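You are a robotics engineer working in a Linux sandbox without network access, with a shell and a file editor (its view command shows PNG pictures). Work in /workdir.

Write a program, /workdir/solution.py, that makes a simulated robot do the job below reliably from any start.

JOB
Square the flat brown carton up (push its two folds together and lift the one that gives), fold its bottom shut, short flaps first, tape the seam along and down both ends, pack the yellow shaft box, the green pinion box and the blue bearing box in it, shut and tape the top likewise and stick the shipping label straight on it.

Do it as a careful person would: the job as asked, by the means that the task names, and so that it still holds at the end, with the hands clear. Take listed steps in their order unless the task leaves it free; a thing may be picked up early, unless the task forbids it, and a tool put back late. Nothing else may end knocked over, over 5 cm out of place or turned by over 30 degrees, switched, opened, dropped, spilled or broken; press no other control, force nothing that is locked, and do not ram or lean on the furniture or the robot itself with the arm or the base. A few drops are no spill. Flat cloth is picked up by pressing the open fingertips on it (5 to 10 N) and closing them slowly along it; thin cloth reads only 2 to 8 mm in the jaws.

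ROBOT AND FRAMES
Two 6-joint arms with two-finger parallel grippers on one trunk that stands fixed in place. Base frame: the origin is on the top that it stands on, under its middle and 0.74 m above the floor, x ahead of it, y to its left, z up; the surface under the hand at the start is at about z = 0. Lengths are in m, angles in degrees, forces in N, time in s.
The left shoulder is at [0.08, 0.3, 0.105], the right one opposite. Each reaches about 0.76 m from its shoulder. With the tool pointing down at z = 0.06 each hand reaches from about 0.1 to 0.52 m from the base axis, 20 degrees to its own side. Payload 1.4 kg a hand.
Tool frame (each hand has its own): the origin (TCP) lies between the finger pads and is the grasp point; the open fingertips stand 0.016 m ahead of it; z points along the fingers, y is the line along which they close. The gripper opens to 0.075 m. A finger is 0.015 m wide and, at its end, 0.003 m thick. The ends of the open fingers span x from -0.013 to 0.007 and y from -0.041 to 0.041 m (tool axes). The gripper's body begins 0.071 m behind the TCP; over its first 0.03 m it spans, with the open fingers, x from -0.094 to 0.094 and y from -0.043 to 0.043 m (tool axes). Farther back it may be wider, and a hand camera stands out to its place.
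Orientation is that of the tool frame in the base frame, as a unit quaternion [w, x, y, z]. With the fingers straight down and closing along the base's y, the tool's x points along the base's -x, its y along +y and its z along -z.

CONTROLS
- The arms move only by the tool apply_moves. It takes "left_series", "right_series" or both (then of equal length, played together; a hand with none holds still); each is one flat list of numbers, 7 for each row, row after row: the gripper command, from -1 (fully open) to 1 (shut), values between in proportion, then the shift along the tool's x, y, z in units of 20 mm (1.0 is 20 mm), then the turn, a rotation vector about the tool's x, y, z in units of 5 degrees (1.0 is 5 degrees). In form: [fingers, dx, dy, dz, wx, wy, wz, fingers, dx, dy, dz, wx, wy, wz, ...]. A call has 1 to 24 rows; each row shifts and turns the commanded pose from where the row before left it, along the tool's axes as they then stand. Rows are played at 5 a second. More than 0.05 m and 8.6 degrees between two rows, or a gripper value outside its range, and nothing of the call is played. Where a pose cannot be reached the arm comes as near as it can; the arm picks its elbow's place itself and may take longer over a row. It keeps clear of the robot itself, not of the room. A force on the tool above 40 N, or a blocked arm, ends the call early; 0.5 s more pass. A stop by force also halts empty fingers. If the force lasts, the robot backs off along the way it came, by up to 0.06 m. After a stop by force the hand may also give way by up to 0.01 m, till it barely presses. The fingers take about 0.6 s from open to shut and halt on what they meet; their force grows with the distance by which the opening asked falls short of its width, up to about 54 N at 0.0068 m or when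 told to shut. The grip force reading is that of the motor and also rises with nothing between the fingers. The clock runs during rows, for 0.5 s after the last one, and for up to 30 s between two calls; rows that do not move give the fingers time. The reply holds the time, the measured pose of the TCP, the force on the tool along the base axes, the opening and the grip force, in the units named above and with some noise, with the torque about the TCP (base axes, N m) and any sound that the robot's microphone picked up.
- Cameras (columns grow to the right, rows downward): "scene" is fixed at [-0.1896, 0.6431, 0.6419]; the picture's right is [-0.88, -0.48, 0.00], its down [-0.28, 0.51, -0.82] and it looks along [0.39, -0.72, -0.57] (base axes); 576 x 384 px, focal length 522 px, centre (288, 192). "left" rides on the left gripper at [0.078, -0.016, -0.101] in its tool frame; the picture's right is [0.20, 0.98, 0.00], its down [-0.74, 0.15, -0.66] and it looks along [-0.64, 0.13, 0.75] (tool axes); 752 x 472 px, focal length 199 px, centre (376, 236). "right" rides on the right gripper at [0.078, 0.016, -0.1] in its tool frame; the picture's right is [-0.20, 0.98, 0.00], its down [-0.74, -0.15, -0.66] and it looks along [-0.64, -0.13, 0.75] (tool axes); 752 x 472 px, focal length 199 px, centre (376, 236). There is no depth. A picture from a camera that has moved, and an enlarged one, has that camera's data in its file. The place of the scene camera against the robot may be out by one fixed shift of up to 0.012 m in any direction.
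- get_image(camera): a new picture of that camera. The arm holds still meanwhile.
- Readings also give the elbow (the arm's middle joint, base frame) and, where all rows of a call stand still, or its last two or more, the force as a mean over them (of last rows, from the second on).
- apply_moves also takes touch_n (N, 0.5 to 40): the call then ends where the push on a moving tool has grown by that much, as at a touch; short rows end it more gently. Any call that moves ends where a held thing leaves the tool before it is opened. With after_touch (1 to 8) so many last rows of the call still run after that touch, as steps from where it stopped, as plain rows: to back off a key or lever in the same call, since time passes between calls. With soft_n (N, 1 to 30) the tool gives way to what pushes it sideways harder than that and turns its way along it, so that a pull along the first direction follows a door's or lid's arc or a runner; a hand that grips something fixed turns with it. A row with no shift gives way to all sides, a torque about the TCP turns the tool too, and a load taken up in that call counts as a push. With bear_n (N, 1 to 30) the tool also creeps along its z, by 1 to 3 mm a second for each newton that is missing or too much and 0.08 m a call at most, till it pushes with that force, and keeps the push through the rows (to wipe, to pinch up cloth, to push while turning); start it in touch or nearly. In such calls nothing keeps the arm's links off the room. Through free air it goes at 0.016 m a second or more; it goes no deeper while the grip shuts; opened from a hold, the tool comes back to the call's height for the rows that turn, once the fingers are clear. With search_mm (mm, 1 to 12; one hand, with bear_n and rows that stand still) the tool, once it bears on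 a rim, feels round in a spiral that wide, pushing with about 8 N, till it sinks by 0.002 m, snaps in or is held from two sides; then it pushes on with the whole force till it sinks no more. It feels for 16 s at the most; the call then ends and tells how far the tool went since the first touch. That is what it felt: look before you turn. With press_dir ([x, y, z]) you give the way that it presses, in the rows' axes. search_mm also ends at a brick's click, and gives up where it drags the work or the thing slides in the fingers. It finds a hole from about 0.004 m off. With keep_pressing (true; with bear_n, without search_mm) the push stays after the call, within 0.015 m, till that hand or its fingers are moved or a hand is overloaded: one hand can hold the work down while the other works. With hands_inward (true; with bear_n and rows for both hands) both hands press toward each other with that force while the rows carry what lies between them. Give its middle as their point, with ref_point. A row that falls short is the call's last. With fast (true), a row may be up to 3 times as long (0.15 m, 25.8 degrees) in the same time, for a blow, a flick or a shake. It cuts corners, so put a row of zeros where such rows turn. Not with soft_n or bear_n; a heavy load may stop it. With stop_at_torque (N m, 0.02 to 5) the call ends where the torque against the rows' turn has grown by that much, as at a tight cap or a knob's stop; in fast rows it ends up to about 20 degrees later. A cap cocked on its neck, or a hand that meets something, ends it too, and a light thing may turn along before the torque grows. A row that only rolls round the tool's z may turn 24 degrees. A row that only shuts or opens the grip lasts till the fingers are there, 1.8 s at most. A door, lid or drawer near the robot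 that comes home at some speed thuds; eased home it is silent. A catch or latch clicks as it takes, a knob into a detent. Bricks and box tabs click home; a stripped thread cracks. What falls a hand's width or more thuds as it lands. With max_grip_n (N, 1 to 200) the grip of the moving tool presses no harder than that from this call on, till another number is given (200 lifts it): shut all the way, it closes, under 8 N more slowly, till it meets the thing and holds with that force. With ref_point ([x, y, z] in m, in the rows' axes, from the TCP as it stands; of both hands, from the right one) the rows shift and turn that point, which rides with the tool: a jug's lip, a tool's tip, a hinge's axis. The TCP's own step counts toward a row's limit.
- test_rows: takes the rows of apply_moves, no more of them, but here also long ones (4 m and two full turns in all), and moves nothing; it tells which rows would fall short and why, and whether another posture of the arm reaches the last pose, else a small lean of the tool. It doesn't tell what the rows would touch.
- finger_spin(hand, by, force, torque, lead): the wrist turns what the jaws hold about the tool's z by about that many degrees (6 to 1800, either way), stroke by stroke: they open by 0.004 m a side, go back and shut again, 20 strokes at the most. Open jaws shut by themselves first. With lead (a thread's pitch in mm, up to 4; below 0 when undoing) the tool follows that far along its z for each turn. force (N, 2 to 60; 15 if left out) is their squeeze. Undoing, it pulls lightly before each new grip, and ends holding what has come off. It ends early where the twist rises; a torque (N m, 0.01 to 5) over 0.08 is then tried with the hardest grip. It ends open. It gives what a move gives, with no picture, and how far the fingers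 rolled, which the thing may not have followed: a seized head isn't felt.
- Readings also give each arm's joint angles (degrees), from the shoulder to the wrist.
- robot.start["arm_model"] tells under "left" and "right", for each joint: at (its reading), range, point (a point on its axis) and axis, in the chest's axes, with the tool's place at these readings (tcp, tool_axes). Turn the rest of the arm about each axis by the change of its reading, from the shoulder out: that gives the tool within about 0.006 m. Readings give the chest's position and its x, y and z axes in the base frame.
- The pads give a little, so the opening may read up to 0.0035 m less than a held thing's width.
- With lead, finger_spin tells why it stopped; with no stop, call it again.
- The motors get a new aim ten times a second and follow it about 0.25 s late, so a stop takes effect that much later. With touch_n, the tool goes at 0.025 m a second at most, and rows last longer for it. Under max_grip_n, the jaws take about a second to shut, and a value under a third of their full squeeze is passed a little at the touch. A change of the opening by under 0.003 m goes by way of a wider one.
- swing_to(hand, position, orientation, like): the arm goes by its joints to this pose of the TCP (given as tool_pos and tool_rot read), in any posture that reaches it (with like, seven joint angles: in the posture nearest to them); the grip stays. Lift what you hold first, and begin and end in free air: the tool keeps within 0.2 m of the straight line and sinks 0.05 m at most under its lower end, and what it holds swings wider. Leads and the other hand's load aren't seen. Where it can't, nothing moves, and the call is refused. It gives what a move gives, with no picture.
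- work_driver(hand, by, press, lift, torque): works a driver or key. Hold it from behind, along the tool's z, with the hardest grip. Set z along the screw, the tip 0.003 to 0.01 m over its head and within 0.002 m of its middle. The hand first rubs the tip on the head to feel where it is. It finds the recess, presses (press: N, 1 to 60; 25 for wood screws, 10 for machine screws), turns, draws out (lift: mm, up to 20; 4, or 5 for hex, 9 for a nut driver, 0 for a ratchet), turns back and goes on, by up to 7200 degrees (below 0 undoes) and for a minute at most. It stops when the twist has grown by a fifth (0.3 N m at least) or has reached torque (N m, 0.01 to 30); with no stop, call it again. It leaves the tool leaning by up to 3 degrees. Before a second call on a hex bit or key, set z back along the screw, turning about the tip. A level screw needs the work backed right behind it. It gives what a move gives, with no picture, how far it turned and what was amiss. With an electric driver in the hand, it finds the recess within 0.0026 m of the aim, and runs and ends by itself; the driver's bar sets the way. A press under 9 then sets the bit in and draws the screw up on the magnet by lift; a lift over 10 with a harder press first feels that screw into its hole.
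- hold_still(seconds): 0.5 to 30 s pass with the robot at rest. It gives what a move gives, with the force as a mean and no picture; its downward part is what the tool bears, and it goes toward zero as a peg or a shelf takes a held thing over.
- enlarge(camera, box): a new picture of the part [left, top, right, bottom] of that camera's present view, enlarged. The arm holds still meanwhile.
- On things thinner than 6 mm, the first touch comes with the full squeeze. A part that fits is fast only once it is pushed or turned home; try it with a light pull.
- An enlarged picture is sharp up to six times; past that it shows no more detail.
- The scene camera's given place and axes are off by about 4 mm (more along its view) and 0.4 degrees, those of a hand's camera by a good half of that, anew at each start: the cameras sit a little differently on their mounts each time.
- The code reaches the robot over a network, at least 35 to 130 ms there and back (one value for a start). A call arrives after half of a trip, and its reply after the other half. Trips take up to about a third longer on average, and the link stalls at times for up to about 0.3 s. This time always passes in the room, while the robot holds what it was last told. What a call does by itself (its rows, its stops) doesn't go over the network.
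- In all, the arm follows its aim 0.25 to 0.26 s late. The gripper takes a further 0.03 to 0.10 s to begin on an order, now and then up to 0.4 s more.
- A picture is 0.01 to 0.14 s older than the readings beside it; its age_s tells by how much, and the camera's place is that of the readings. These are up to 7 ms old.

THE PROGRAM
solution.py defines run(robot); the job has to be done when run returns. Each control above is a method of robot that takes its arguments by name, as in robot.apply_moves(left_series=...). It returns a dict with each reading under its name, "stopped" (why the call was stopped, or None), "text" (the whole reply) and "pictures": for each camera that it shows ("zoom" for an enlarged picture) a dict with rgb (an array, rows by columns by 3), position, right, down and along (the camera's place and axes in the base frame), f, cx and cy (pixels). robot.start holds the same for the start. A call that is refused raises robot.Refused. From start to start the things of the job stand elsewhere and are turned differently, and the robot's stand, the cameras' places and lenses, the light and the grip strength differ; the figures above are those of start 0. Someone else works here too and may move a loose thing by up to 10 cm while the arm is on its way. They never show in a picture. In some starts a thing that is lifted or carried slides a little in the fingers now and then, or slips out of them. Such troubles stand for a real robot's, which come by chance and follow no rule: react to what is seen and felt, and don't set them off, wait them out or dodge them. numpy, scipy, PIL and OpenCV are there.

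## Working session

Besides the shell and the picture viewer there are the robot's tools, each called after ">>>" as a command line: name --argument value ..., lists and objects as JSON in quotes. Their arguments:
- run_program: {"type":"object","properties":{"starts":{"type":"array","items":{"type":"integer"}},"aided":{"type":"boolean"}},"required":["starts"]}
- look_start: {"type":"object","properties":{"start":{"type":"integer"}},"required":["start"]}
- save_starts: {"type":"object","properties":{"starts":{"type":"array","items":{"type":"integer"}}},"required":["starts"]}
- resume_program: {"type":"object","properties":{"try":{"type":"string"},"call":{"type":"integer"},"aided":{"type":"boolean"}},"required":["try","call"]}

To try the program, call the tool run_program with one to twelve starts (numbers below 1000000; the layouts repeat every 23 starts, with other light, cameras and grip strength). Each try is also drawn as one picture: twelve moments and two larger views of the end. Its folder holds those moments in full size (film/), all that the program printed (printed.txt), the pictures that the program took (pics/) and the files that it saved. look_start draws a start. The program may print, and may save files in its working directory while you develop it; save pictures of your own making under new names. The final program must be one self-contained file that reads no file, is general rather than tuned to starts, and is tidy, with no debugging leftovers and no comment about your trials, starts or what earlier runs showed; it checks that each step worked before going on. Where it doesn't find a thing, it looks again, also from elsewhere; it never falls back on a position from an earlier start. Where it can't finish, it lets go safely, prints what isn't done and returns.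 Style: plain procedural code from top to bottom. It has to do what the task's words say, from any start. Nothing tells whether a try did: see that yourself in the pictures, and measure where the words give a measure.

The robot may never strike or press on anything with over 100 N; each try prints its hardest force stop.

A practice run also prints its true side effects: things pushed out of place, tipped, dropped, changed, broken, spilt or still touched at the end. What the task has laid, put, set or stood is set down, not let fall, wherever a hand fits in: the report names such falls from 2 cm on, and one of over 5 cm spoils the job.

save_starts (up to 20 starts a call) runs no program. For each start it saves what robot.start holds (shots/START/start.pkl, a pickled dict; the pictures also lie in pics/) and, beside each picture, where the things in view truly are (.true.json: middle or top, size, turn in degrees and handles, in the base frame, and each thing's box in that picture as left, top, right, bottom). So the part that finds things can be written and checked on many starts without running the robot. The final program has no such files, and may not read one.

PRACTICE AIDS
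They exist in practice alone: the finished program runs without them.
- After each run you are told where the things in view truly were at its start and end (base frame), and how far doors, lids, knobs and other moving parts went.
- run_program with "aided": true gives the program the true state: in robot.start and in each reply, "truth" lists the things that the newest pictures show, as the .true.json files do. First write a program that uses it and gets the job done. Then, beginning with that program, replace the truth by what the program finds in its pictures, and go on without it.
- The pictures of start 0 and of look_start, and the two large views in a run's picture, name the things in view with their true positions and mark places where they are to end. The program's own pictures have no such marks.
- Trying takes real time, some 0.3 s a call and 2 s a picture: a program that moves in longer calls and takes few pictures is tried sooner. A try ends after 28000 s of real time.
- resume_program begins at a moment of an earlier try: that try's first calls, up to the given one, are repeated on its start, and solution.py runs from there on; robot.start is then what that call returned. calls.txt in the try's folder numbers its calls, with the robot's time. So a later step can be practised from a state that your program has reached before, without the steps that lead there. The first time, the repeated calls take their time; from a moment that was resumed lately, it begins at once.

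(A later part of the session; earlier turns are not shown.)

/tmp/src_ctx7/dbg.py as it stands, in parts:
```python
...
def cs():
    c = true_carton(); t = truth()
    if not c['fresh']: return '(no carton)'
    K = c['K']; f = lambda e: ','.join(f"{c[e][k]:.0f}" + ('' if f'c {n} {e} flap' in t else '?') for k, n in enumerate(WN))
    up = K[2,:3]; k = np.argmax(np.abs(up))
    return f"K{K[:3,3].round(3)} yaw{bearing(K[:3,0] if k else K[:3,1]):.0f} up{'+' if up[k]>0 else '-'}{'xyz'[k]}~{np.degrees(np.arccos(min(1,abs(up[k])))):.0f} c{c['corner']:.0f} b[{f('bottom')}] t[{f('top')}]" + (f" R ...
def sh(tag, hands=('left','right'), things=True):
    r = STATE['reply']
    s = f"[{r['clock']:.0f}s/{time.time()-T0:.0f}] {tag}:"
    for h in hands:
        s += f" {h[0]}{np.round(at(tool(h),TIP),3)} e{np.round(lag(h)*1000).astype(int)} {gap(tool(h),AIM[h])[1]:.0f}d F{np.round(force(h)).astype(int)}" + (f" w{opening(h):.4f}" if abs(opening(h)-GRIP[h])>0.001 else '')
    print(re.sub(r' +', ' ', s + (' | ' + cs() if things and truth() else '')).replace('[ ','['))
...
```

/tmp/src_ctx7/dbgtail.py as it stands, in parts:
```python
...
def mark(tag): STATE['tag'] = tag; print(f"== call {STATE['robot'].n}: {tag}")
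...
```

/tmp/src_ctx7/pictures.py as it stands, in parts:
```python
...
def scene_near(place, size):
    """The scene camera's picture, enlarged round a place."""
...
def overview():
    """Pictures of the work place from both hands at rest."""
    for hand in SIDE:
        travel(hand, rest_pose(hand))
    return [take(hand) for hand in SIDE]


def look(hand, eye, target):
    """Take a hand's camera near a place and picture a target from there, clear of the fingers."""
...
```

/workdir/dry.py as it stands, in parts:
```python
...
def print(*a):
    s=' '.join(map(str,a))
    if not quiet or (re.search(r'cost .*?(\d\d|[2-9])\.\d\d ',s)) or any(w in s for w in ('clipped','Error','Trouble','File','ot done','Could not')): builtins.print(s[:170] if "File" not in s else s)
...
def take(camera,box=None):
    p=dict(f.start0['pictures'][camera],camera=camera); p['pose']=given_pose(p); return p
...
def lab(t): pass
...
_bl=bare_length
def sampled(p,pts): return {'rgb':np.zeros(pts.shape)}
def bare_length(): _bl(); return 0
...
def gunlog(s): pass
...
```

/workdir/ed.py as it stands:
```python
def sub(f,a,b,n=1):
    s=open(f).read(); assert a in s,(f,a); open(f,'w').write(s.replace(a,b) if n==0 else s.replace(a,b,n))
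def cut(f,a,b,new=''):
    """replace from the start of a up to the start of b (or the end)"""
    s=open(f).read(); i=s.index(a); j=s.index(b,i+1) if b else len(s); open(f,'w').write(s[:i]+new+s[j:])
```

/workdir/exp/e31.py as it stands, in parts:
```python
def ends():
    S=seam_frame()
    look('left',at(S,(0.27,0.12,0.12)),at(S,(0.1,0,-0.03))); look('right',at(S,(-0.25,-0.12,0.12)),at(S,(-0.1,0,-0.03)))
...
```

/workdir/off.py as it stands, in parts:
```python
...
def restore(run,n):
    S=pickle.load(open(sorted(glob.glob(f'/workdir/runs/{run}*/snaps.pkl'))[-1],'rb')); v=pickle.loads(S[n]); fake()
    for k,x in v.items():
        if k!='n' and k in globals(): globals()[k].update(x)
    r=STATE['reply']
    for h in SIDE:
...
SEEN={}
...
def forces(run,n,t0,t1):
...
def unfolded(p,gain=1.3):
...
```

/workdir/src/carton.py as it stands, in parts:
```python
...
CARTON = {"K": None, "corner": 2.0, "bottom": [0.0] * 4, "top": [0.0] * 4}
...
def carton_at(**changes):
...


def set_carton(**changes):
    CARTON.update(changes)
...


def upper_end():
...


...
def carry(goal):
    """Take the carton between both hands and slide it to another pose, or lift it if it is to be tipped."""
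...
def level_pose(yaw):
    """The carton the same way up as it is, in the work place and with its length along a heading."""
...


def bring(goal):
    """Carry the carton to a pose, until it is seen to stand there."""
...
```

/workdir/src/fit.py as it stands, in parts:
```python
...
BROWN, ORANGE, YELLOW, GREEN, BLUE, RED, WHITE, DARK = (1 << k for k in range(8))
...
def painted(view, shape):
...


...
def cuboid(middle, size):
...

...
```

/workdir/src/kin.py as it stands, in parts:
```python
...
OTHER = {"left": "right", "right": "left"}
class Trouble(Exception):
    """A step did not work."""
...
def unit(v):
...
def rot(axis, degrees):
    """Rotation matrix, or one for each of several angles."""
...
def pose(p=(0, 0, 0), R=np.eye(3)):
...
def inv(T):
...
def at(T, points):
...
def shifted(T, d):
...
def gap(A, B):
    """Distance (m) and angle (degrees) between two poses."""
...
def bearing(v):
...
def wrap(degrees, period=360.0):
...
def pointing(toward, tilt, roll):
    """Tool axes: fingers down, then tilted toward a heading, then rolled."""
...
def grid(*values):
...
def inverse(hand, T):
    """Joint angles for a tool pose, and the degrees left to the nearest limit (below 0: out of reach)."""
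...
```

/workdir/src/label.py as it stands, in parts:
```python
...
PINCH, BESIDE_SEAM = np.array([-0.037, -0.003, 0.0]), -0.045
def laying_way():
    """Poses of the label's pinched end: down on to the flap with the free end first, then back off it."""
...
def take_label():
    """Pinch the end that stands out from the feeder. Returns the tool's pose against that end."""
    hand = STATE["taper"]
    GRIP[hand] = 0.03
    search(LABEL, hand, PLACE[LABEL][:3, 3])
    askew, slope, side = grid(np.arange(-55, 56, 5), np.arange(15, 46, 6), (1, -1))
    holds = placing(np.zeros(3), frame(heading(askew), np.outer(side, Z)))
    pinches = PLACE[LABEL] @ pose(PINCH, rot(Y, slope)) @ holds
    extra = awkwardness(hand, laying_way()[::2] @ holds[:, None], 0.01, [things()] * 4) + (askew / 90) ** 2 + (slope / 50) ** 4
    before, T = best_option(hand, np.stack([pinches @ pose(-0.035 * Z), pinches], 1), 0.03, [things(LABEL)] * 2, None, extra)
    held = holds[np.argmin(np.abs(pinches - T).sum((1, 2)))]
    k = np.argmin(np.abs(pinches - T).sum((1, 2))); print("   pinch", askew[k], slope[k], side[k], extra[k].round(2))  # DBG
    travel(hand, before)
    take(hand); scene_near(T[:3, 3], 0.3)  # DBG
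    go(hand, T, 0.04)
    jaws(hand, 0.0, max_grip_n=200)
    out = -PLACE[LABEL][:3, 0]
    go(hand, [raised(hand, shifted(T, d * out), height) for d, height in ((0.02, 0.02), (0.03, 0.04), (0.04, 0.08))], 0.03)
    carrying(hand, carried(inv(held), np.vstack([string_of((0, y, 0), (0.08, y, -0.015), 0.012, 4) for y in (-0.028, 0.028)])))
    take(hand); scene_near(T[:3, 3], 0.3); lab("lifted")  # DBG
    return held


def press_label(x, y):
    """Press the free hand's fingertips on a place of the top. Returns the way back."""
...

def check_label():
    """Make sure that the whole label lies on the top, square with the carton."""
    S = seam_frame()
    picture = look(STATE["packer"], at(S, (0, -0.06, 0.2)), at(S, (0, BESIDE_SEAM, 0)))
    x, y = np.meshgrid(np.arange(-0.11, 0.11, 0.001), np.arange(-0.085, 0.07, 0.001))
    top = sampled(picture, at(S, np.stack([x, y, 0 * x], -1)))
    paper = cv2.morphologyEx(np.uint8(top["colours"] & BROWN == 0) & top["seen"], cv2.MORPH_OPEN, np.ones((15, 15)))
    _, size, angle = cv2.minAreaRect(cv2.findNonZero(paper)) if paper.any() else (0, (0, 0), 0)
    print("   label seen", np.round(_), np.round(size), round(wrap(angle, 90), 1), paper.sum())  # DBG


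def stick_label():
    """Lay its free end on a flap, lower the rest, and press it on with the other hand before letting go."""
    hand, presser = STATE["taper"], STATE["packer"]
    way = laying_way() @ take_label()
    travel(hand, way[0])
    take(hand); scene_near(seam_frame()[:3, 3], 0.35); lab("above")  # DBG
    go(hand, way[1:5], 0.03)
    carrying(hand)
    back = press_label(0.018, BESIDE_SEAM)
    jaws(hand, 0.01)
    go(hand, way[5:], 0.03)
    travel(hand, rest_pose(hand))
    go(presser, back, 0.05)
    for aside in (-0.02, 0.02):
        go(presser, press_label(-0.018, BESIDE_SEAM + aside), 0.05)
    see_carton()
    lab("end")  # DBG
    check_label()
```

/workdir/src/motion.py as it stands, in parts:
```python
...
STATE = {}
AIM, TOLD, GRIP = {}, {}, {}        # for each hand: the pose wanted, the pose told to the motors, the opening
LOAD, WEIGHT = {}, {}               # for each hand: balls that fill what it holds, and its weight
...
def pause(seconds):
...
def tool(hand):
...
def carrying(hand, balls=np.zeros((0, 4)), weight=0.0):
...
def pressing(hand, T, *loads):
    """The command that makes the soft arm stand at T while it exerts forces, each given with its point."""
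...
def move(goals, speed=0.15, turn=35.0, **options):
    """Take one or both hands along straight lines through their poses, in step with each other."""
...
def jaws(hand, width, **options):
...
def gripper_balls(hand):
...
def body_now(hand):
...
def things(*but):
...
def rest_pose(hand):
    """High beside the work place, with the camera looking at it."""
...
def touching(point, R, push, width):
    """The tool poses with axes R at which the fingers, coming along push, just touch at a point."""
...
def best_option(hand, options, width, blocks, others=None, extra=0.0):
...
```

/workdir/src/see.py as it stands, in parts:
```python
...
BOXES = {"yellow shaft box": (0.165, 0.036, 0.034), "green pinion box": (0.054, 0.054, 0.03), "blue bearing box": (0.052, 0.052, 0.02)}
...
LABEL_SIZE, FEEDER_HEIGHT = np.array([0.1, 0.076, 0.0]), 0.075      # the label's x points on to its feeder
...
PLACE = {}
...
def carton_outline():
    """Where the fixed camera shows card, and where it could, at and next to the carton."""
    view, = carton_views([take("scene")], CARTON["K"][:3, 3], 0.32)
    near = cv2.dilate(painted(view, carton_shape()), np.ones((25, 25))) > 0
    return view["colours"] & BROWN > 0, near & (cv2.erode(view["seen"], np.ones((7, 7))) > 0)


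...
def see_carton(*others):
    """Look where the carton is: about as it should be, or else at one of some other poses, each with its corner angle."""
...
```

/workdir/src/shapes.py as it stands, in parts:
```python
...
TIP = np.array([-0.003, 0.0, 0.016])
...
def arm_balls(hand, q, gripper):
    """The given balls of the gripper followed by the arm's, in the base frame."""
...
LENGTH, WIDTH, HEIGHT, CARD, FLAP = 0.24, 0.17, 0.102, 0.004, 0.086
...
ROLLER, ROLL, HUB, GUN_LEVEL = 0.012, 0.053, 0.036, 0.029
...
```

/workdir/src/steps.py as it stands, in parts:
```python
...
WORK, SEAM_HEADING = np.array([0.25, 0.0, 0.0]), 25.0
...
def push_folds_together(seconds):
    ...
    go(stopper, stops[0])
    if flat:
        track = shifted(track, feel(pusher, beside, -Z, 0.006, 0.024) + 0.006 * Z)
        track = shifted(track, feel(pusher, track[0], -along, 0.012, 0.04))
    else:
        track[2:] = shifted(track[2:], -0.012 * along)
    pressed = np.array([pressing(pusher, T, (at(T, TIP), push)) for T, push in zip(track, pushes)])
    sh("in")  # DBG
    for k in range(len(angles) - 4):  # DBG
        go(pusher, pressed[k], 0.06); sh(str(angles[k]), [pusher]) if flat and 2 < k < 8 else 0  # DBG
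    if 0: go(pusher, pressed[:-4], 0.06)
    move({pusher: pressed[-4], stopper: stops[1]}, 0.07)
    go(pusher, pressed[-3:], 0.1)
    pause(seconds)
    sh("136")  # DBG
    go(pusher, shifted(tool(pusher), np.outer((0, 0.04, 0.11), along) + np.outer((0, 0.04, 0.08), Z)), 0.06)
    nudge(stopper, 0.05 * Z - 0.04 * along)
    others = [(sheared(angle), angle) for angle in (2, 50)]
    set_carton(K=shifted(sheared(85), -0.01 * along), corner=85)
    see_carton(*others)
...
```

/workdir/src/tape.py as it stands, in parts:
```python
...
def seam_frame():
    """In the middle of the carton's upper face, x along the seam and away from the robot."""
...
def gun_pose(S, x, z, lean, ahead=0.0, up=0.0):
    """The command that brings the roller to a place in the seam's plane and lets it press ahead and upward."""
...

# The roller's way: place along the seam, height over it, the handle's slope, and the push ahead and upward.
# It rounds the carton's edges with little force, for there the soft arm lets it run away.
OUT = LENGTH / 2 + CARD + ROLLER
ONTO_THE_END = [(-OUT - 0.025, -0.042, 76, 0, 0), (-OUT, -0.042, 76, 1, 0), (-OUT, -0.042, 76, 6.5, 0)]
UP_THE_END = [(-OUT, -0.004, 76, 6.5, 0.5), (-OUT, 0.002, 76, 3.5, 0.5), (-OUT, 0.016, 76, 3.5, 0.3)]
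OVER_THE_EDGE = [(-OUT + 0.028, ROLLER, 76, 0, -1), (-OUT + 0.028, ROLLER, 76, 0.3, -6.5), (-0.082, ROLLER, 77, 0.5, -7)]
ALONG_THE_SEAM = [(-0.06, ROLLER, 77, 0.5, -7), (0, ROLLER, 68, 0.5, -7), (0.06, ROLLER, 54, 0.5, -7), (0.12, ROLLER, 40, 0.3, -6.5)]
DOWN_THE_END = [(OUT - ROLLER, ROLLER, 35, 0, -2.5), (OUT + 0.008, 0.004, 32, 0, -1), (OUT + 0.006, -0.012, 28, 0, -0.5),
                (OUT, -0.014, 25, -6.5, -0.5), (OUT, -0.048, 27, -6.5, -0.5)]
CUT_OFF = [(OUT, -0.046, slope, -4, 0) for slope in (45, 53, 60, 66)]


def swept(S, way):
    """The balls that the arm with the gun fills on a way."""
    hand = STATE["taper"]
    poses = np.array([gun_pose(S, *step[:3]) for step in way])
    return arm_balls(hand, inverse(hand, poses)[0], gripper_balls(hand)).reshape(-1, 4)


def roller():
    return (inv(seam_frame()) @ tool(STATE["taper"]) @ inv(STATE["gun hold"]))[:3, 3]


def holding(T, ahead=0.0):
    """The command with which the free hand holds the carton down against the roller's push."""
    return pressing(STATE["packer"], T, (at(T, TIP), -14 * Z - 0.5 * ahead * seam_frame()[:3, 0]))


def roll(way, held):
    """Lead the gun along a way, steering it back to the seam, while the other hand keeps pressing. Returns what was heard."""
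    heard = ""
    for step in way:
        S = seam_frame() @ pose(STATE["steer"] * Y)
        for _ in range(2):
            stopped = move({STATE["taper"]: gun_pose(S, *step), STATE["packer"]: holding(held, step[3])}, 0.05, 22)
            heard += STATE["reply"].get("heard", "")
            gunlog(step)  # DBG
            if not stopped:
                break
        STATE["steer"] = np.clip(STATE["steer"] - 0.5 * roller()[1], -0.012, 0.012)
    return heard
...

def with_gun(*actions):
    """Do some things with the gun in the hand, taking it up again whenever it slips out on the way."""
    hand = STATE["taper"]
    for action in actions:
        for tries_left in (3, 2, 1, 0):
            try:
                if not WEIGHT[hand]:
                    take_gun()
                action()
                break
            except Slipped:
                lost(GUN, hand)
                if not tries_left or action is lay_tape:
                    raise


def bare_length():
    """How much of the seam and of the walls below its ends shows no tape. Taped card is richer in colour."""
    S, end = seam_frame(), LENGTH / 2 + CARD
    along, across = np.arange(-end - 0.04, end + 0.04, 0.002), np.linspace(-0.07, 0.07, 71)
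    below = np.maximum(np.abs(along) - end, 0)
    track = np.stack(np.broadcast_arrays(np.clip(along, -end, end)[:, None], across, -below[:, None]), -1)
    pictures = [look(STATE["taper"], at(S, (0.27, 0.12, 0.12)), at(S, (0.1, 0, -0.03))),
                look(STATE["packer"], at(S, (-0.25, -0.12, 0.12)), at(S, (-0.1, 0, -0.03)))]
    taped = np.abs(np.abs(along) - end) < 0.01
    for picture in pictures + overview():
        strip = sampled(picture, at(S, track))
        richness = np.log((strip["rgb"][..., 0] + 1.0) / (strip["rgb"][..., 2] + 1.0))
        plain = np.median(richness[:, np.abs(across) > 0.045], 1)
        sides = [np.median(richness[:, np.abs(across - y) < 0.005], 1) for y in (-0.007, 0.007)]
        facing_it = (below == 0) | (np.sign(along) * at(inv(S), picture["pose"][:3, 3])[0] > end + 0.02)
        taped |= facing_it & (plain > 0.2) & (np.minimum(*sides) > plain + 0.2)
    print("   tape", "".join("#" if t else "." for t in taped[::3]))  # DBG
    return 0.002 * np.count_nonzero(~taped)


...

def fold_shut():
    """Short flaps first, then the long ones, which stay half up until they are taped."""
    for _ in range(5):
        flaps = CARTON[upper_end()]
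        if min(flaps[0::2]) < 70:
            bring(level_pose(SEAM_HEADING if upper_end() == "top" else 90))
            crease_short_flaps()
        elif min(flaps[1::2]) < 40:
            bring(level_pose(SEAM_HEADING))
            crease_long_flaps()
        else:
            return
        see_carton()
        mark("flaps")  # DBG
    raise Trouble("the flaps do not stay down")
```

```bash
cd /workdir && cat ed.py && cp -r src /tmp/src_ctx8 && cat > /tmp/e.py <<'E'
exec(open('ed.py').read())
s=open('src/tape.py').read()
a=s.index("# The roller's way"); b=s.index("def with_gun")
s=s[:a]+'''# The roller's way: place along the seam, height over it, the handle's slope, and the push ahead and upward.
# It rounds the far edge with little force, for there the soft arm would let it run away.
OUT = LENGTH / 2 + CARD + ROLLER
ONTO_THE_END = [(-OUT - 0.025, -0.024, 76, 0, 0), (-OUT, -0.024, 76, 1, 0), (-OUT, -0.024, 76, 5, 0)]
UP_THE_END = [(-OUT, height, 76, 5.5, 0) for height in (-0.024, -0.048, -0.002)]
OVER_THE_EDGE = [(-OUT, height, 76, 5, 0) for height in np.arange(0.007, 0.05, 0.007)]
ONTO_THE_SEAM = [(-OUT + 0.025, ROLLER, 76, 0.5, -1), (-OUT + 0.025, ROLLER, 76, 0.7, -5), (-0.09, ROLLER, 77, 0.7, -6.5)]
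ALONG_THE_SEAM = [(-0.06, ROLLER, 77, 0.5, -6.5), (0, ROLLER, 68, 0.5, -6.5), (0.06, ROLLER, 54, 0.5, -6.5), (0.118, ROLLER, 40, 0.3, -6)]
DOWN_THE_END = [(OUT - ROLLER, ROLLER, 35, 0, -2.5), (OUT + 0.008, 0.004, 32, 0, -1), (OUT + 0.006, -0.01, 28, 0, -0.5),
                (OUT, -0.012, 25, -6.5, -0.5), (OUT, -0.056, 27, -6.5, -0.5)]
CUT_OFF = [(OUT, -0.05, slope, -4, 0) for slope in (45, 53, 60, 66)]


def swept(S, way):
    """The balls that the arm with the gun fills on a way."""
    hand = STATE["taper"]
    poses = np.array([gun_pose(S, *step[:3]) for step in way])
    return arm_balls(hand, inverse(hand, poses)[0], gripper_balls(hand)).reshape(-1, 4)


def roller():
    return (inv(seam_frame()) @ tool(STATE["taper"]) @ inv(STATE["gun hold"]))[:3, 3]


def holding(T, ahead=0.0):
    """The command with which the free hand holds the carton down against the roller's push."""
    return pressing(STATE["packer"], T, (at(T, TIP), -17 * Z - 0.3 * ahead * seam_frame()[:3, 0]))


def roll(way, held):
    """Lead the gun along a way, steering it back to the seam, while the other hand keeps pressing. Returns what was heard."""
    hand, steer, heard = STATE["taper"], STATE["steer"], ""
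    for step in way:
        for _ in range(2):
            stopped = move({hand: gun_pose(seam_frame() @ pose(steer), *step), STATE["packer"]: holding(held, step[3])}, 0.05, 22)
            heard += STATE["reply"].get("heard", "")
            gunlog(step)  # DBG
            if not stopped:
                break
        _, aside, height = roller()
        if step[0] < 0.1 and (abs(aside) > 0.028 or height < step[1] - 0.025):
            go(hand, tool(hand), 0.08)
            raise Trouble("the roller has run off the seam")
        steer[1] = np.clip(steer[1] - 0.5 * aside, -0.012, 0.012)
    return heard


def hold_down(spots, towards, rolls, width, way):
    """Press the free hand's fingers on the carton, where the gun will pass them by. Returns the pose that touches."""
    hand, S = STATE["packer"], seam_frame()
    k, toward, tilt, roll = grid(range(len(spots)), towards, np.arange(10, 61, 5), rolls)
    options = S @ touching(np.array(spots)[k], pointing(toward, tilt, roll), -Z, width)
    above = 0.03 if CARTON[upper_end()][1] > 80 else 0.065
    blocks = [carton_at(**{upper_end(): [90] * 4}) + things("carton")] * 2
    high, low = best_option(hand, np.stack([shifted(options, above * Z), options], 1), width, blocks,
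                            [swept(S, way) + (0, 0, 0, 0.02)] * 2, tilt / 150)
    GRIP[hand] = width
    travel(hand, high)
    if above > 0.03:
        carton_stayed()
    go(hand, [low, holding(low)], 0.06)
    set_carton(**{upper_end(): [90] * 4})
    sh("hold", [hand])  # DBG
    return low


def lay_tape():
    """Up the near end, along the seam and down the far end. Where the roller meets the card tells how to correct its way."""
    holder, steer = STATE["packer"], np.zeros(3)
    STATE["steer"] = steer
    held = hold_down([(0.082, 0, 0)], np.arange(-45, 46, 5), 0, 0.075, UP_THE_END + ONTO_THE_SEAM)
    roll(ONTO_THE_END, held)
    steer[0] = np.clip(roller()[0] + OUT - 0.002, -0.015, 0.018)
    roll(UP_THE_END, held)
    steer[0] = np.clip(roller()[0] + OUT - 0.002, steer[0], steer[0] + 0.006)
    for step in OVER_THE_EDGE:
        if roller()[0] - steer[0] < 0.013 - OUT:
            roll([step], held)
    roll(ONTO_THE_SEAM, held)
    go(holder, [held, shifted(held, 0.03 * Z)], 0.08)
    held = hold_down([(x, -0.063, 0) for x in (-0.03, 0, 0.03)], np.arange(50, 131, 10), (-90, 0, 90), 0.01, ONTO_THE_SEAM + ALONG_THE_SEAM + DOWN_THE_END)
    roll(ALONG_THE_SEAM, held)
    steer[2] = np.clip(roller()[2] - ROLLER, -0.008, 0.015)
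    roll(DOWN_THE_END, held)
    for step in CUT_OFF:
        if "snap" in roll([step], held):
            break
    roll([(OUT + 0.05, -0.06, step[2], 0, 0), (OUT + 0.05, 0.03, 58, 0, 0)], held)
    go(holder, [held, shifted(held, 0.03 * Z)], 0.08)


'''+s[b:]
a=s.index("def bare_length"); b=s.index("def fold_shut")
s=s[:a]+'''def is_taped(tails):
    """Whether tape shows all along the seam and so far down both ends. Taped card is richer in colour."""
    S, end = seam_frame(), LENGTH / 2 + CARD
    along, across = np.arange(-end - tails, end + tails, 0.002), np.linspace(-0.07, 0.07, 71)
    below = np.maximum(np.abs(along) - end, 0)
    track = np.column_stack([np.clip(along, -end, end), 0 * along, -below])
    outward = np.where(below[:, None] > 0, np.outer(np.sign(along), X), Z)
    pictures = [look(STATE["taper"], at(S, (0.27, 0.12, 0.12)), at(S, (0.1, 0, -0.03))),
                look(STATE["packer"], at(S, (-0.25, -0.12, 0.12)), at(S, (-0.1, 0, -0.03)))]
    taped = np.zeros(len(track), bool)
    for picture in pictures + overview():
        strip = sampled(picture, at(S, track[:, None] + np.outer(across, Y)))
        richness = np.log((strip["rgb"][..., 0] + 1.0) / (strip["rgb"][..., 2] + 1.0))
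        plain = np.median(richness[:, np.abs(across) > 0.045], 1)
        sides = [np.median(richness[:, np.abs(across - y) < 0.005], 1) for y in (-0.007, 0.007)]
        in_view = np.sum(outward * unit(at(inv(S), picture["pose"][:3, 3]) - track), 1) > 0.3
        taped |= in_view & (plain > 0.2) & (np.minimum(*sides) > plain + 0.2)
    print("   tape", "".join("#" if t else "." for t in taped[::2]))  # DBG
    return np.convolve(taped, np.ones(5), "valid").all()


def tape_seam():
    """Lay a strip along the seam, and another one if that has left a gap."""
    for tails in (0.056, 0.038, 0.038):
        bring(level_pose(SEAM_HEADING))
        with_gun(lambda: travel(STATE["taper"], gun_pose(seam_frame(), -OUT - 0.04, 0, 76)), lay_tape, put_gun_back)
        mark("tape laid")  # DBG
        see_carton()
        if is_taped(tails):
            return
    raise Trouble("the tape does not cover the seam")


'''+s[b:]
open('src/tape.py','w').write(s)
s=open('src/see.py').read()
s=s.replace('''    return view["colours"] & BROWN > 0, near & (cv2.erode(view["seen"], np.ones((7, 7))) > 0)''','''    contents = painted(view, [(at(PLACE[name], cuboid(0, np.add(size, 0.025))), 1) for name, size in BOXES.items()])
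    return view["colours"] & BROWN > 0, near & (contents == 0) & (cv2.erode(view["seen"], np.ones((7, 7))) > 0)''')
open('src/see.py','w').write(s)
E
python3 /tmp/e.py; cat > /tmp/a.py <<'E'
exec(open('off.py').read())
def travel(h,T): pass
def go(h,T,*a): 
    S=seam_frame(); low=T[0]; z=S[:3,:3].T@low[:3,2]; print('    toward',bearing(z).round(),'tilt',np.degrees(np.arccos(-z[2])).round(),'y_z',low[2,1].round(1),inverse(h,T[0])[0].round(),inverse(h,T[1])[0].round())
carton_stayed=sh=lambda *a:0
for run,n in (('062_start4',213),('062_start4',426),('062_start8',215),('062_start17',240)):
    restore(run,n)
    hold_down([(0.082, 0, 0)], np.arange(-45, 46, 5), 0, 0.075, UP_THE_END + ONTO_THE_SEAM)
    hold_down([(x, -0.063, 0) for x in (-0.03, 0, 0.03)], np.arange(50, 131, 10), (-90, 0, 90), 0.01, ONTO_THE_SEAM + ALONG_THE_SEAM + DOWN_THE_END)
E
python3 /tmp/a.py | paste - -
```

```text
def sub(f,a,b,n=1):
    s=open(f).read(); assert a in s,(f,a); open(f,'w').write(s.replace(a,b) if n==0 else s.replace(a,b,n))
def cut(f,a,b,new=''):
    """replace from the start of a up to the start of b (or the end)"""
    s=open(f).read(); i=s.index(a); j=s.index(b,i+1) if b else len(s); open(f,'w').write(s[:i]+new+s[j:])
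   option right 205 cost 0.55 margin 29 room 0.014	    toward 45.0 tilt 45.0 y_z 0.0 [47.  0. 95. 42. 15. 15.] [ 47.   5. 100.  56.  12.  15.]
   option right 651 cost 0.41 margin 32 room 0.027	    toward 60.0 tilt 50.0 y_z 0.8 [ 23.  -7. 108.  49.  42. -41.] [ 23.  -3. 112.  55.  30. -38.]
   option right 205 cost 0.46 margin 50 room 0.017	    toward 45.0 tilt 45.0 y_z 0.0 [ 49.  -1. 115.  22.  13.  13.] [ 49.   4. 120.  36.  11.  13.]
   option right 378 cost 0.34 margin 31 room 0.024	    toward 70.0 tilt 35.0 y_z 0.6 [ 30.  -4. 116.  49.  31. -33.] [ 30.  -0. 120.  53.  20. -30.]
   option right 205 cost 0.58 margin 28 room 0.013	    toward 45.0 tilt 45.0 y_z 0.0 [44.  3. 93. 41. 16. 16.] [44.  8. 98. 55. 13. 16.]
   option right 651 cost 0.41 margin 31 room 0.027	    toward 60.0 tilt 50.0 y_z 0.8 [ 21.  -4. 106.  47.  42. -41.] [ 21.   0. 110.  54.  30. -38.]
   option right 205 cost 0.74 margin 27 room 0.008	    toward 45.0 tilt 45.0 y_z 0.0 [45.  4. 91. 43. 19. 20.] [45.  9. 96. 56. 16. 20.]
   option right 651 cost 0.43 margin 27 room 0.027	    toward 60.0 tilt 50.0 y_z 0.8 [ 22.   1. 101.  52.  44. -35.] [ 22.   4. 105.  57.  32. -32.]
```

```bash
cd /workdir && cat > /tmp/e.py <<'E'
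exec(open('ed.py').read())
cut('src/tape.py','def hold_down','def lay_tape','''def hold_down(spots, towards, rolls, width, way):
    """Press the free hand's fingers on the carton, where the gun will pass them by. Returns the pose that touches.

    Open fingers come from higher up and squarely astride the seam, and take both long flaps down with them."""
    hand, S, astride = STATE["packer"], seam_frame(), width > 0.05
    k, toward, tilt, roll = grid(range(len(spots)), towards, np.arange(10, 61, 5), rolls)
    lows = touching(np.array(spots)[k], pointing(toward, tilt, roll), -Z, width)
    highs = touching(np.array(spots)[k] + 0.065 * Z, pointing(0.35 * toward, tilt, roll), -Z, width) if astride else shifted(lows, 0.03 * Z)
    blocks = [carton_at(**{upper_end(): [90] * 4}) + things("carton")] * 2
    high, low = best_option(hand, S @ np.stack([highs, lows], 1), width, blocks,
                            [body_now(STATE["taper"]), swept(S, way) + (0, 0, 0, 0.02)], tilt / 150)
    GRIP[hand] = width
    travel(hand, high)
    if astride:
        carton_stayed()
    go(hand, [low, holding(low)], 0.06)
    set_carton(**{upper_end(): [90] * 4})
    sh("hold", [hand])  # DBG
    return low


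''')
cut('src/label.py','def check_label',None,'''def check_label():
    """Make sure that the whole label lies on the top, square with the carton."""
    S = seam_frame()
    picture = look(STATE["packer"], at(S, (0, -0.06, 0.2)), at(S, (0, BESIDE_SEAM, 0)))
    x, y = np.meshgrid(np.arange(-0.11, 0.11, 0.001), np.arange(-0.085, 0.07, 0.001))
    top = sampled(picture, at(S, np.stack([x, y, 0 * x], -1)))
    paper = cv2.morphologyEx(np.uint8(top["colours"] & BROWN == 0) & top["seen"], cv2.MORPH_OPEN, np.ones((15, 15)))
    _, size, angle = cv2.minAreaRect(cv2.findNonZero(paper)) if paper.any() else (0, (0, 0), 0)
    print("   label seen", np.round(_), np.round(size), round(wrap(angle, 90), 1), paper.sum())  # DBG
    if paper.sum() * 0.001 ** 2 < 0.7 * LABEL_SIZE[0] * LABEL_SIZE[1] or abs(wrap(angle, 90)) > 8:
        raise Trouble("the label does not lie straight on the carton")


def stick_label():
    """Lay its free end on a flap, lower the rest, and press it on with the other hand before letting go."""
    hand, presser = STATE["taper"], STATE["packer"]
    try:
        if not len(LOAD[hand]):
            STATE["label hold"] = take_label()
        way = laying_way() @ STATE["label hold"]
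        travel(hand, way[0])
        carton_stayed()
        lab("above")  # DBG
        go(hand, way[1:5], 0.03)
    except Slipped:
        carrying(hand)
        raise
    carrying(hand)
    back = press_label(0.018, BESIDE_SEAM)
    jaws(hand, 0.01)
    go(hand, way[5:], 0.03)
    travel(hand, rest_pose(hand))
    go(presser, back, 0.05)
    for aside in (-0.02, 0.02):
        go(presser, press_label(-0.018, BESIDE_SEAM + aside), 0.05)
    see_carton()
    lab("end")  # DBG
    check_label()
''')
sub('src/label.py','''    take(hand); scene_near(T[:3, 3], 0.3)  # DBG
''','')
sub('src/label.py','take(hand); scene_near(T[:3, 3], 0.3); lab','lab')
sub('src/steps.py','''    for k in range(len(angles) - 4):  # DBG
        go(pusher, pressed[k], 0.06); sh(str(angles[k]), [pusher]) if flat and 2 < k < 8 else 0  # DBG
    if 0: go(pusher, pressed[:-4], 0.06)
''','''    for T in pressed[:-4]:
        go(pusher, T, 0.06)
        sh("up", [pusher])  # DBG
''')
E
python3 /tmp/e.py; cat > exp/e35.py <<'E'
STATE['patience']=2
_job=run
def run(robot):
    _job(robot)
    if STATE.get('tag')=='stick the label on':
        R=level_pose(0)[:3,:3]; carry(pose(WORK+0.042*X,rot(Y,90)@R)); pause(3); take('scene'); print('TEST',cs(),SEEN.get('shipping label'))
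E
./mk.sh exp/e35.py; python3 dry.py 8 -q | tail -5
```

```text
05:17:53Traceback (most recent call last):
  File "/workdir/dry.py", line 59, in <module>
    _bl=bare_length
        ^^^^^^^^^^^
NameError: name 'bare_length' is not defined
```

```bash
cd /workdir && cat dry.py | cut -c1-260
```

```text
# kinematic dry run: python3 dry.py START [-q]
import sys,json,pickle,time,builtins
start=int(sys.argv[1]); quiet='-q' in sys.argv
exec(compile(open('/workdir/solution.py').read(),'solution.py','exec'))
def print(*a):
    s=' '.join(map(str,a))
    if not quiet or (re.search(r'cost .*?(\d\d|[2-9])\.\d\d ',s)) or any(w in s for w in ('clipped','Error','Trouble','File','ot done','Could not')): builtins.print(s[:170] if "File" not in s else s)
RNG=np.random.default_rng(start)
class Fake:
    class Refused(Exception): pass
    def __init__(s):
        s.start=pickle.load(open(f'/workdir/shots/{start}/start.pkl','rb'))
        s.truth={}; s.start0=s.start
        for c in ('scene','left','right'):
            for t in json.load(open(f'/workdir/shots/{start}/pics/000_{c}.true.json'))['things']: s.truth[t['name']]=t
        if start==4: s.truth.update(pickle.load(open('/workdir/runs/058_start4/pics.pkl','rb'))[0]['truth'])
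        s.start['truth']=list(s.truth.values()); s.r=dict(s.start); STATE['reply']=s.r; s.T={h:tool(h) for h in SIDE}; s.calls=0
        if 'SAVED' in globals():
            import zlib,base64; v=pickle.loads(zlib.decompress(base64.b64decode(SAVED))); s.T=dict(v.get('TOLD',v['AIM'])); s.start=s.reply(); s.w=0.022
    def reply(s):
        s.calls+=1
        for h in SIDE:
            x,y,z,w=Rotation.from_matrix(s.T[h][:3,:3]).as_quat(); s.r[h+'_tool_pos']=s.T[h][:3,3].copy(); s.r[h+'_tool_rot']=[w,x,y,z]
        s.r['text']=''; return dict(s.r)
    def apply_moves(s,fast=False,**k):
        for h in SIDE:
            if h+'_series' in k:
                rows=np.reshape(k[h+'_series'],(-1,7))
                for r in rows:
                    if np.linalg.norm(r[1:4])*0.02>0.05*(3 if fast else 1) or np.linalg.norm(r[4:])*5>8.6*(3 if fast else 1) or abs(r[0])>1: raise s.Refused(f'row {r}')
                    s.T[h]=s.T[h]@pose(r[1:4]*0.02,turned_by(np.radians(r[4:]*5)))
                s.r[h+'_width']=(1-r[0])*0.0375
                if r[0]>0.99:
                    near=[n for n in BOXES if n in PLACE and np.linalg.norm(PLACE[n][:3,3]-AIM[h][:3,3])<(0.06 if "yellow" in n else 0.02)]
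                    if near: s.w=BOXES[near[0]][1]
                    elif GUN in PLACE and gap(PLACE[GUN]@GUN_HOLD,AIM[h])[0]<0.03: s.w=0.022
                    elif not len(LOAD[h]): continue
                    s.r[h+'_width']=s.w
        s.r['clock']+=len(rows)*0.2+0.6; return s.reply()
    def test_rows(s,**k): return {'text':''}
    def hold_still(s,seconds): s.r['clock']+=seconds; return s.reply()
    def get_image(s,camera): return {'pictures':{camera:s.start['pictures'][camera]}}
    def enlarge(s,camera,box): return {'pictures':{'zoom':s.start['pictures'][camera]}}
def take(camera,box=None):
    p=dict(f.start0['pictures'][camera],camera=camera); p['pose']=given_pose(p); return p
def solve_errors(p): pass
def learn_tints(p): pass
def lab(t): pass
def see_carton(*a,**k):
    overview()
    if '-n' in sys.argv and sys._getframe(1).f_code.co_name in ('bring','draw_to_middle'): set_carton(K=moved(CARTON['K'],RNG.normal(size=3)*(0.008,0.008,3)))
    if CARTON['corner']==85:
        c=89 if STATE.get('again') else 79; STATE['again']=1; set_carton(K=sheared(c),corner=c)
def find_flat_carton(p):
    c=true_carton(); set_carton(K=c['K'],corner=c['corner'])
def table_edge(p): return flat_pose(0.315 if start==4 else 0.37,0,0)
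def carton_stayed(): pass
def look_inside(): look(STATE['packer'], at(floor_frame(), 0.36 * Z), floor_frame()[:3, 3])
_bl=bare_length
def sampled(p,pts): return {'rgb':np.zeros(pts.shape)}
def bare_length(): _bl(); return 0
def spot_in(n,*a):
    if n not in PLACE: put(n,true_pose(n) if true_pose(n) is not None else flat_pose(0.3,-0.3,0,0.01))
    return True
def gunlog(s): pass
def sh(tag,*a): print(f"[{STATE['reply']['clock']:.0f}s/{time.time()-T0:.0f}]",tag)
import os; os.chdir('/tmp')
f=Fake(); run(f); builtins.print(start,'clock',round(f.r['clock']),'calls',f.calls,'cpu',round(time.time()-T0))
```

```bash
cd /workdir && python3 - <<'E'
exec(open('ed.py').read())
sub('dry.py','_bl=bare_length','_bl=is_taped')
sub('dry.py','def bare_length(): _bl(); return 0','''def is_taped(t): _bl(t); return True
def check_label(): look(STATE["packer"], at(seam_frame(), (0, -0.06, 0.2)), at(seam_frame(), (0, BESIDE_SEAM, 0)))
def roller(): return np.array([STATE['step'][0]+0.005+0.02*(STATE['step'][1]>0.02),0,STATE['step'][1]+0.003])''')
sub('dry.py','def gunlog(s): pass',"def gunlog(s): STATE['step']=s")
E
python3 dry.py 8 -q | tail -5
```

```text
   pair 2173 1327 cost 3.45 0.34 room 0.024
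8 clock 699 calls 339 cpu 13
```

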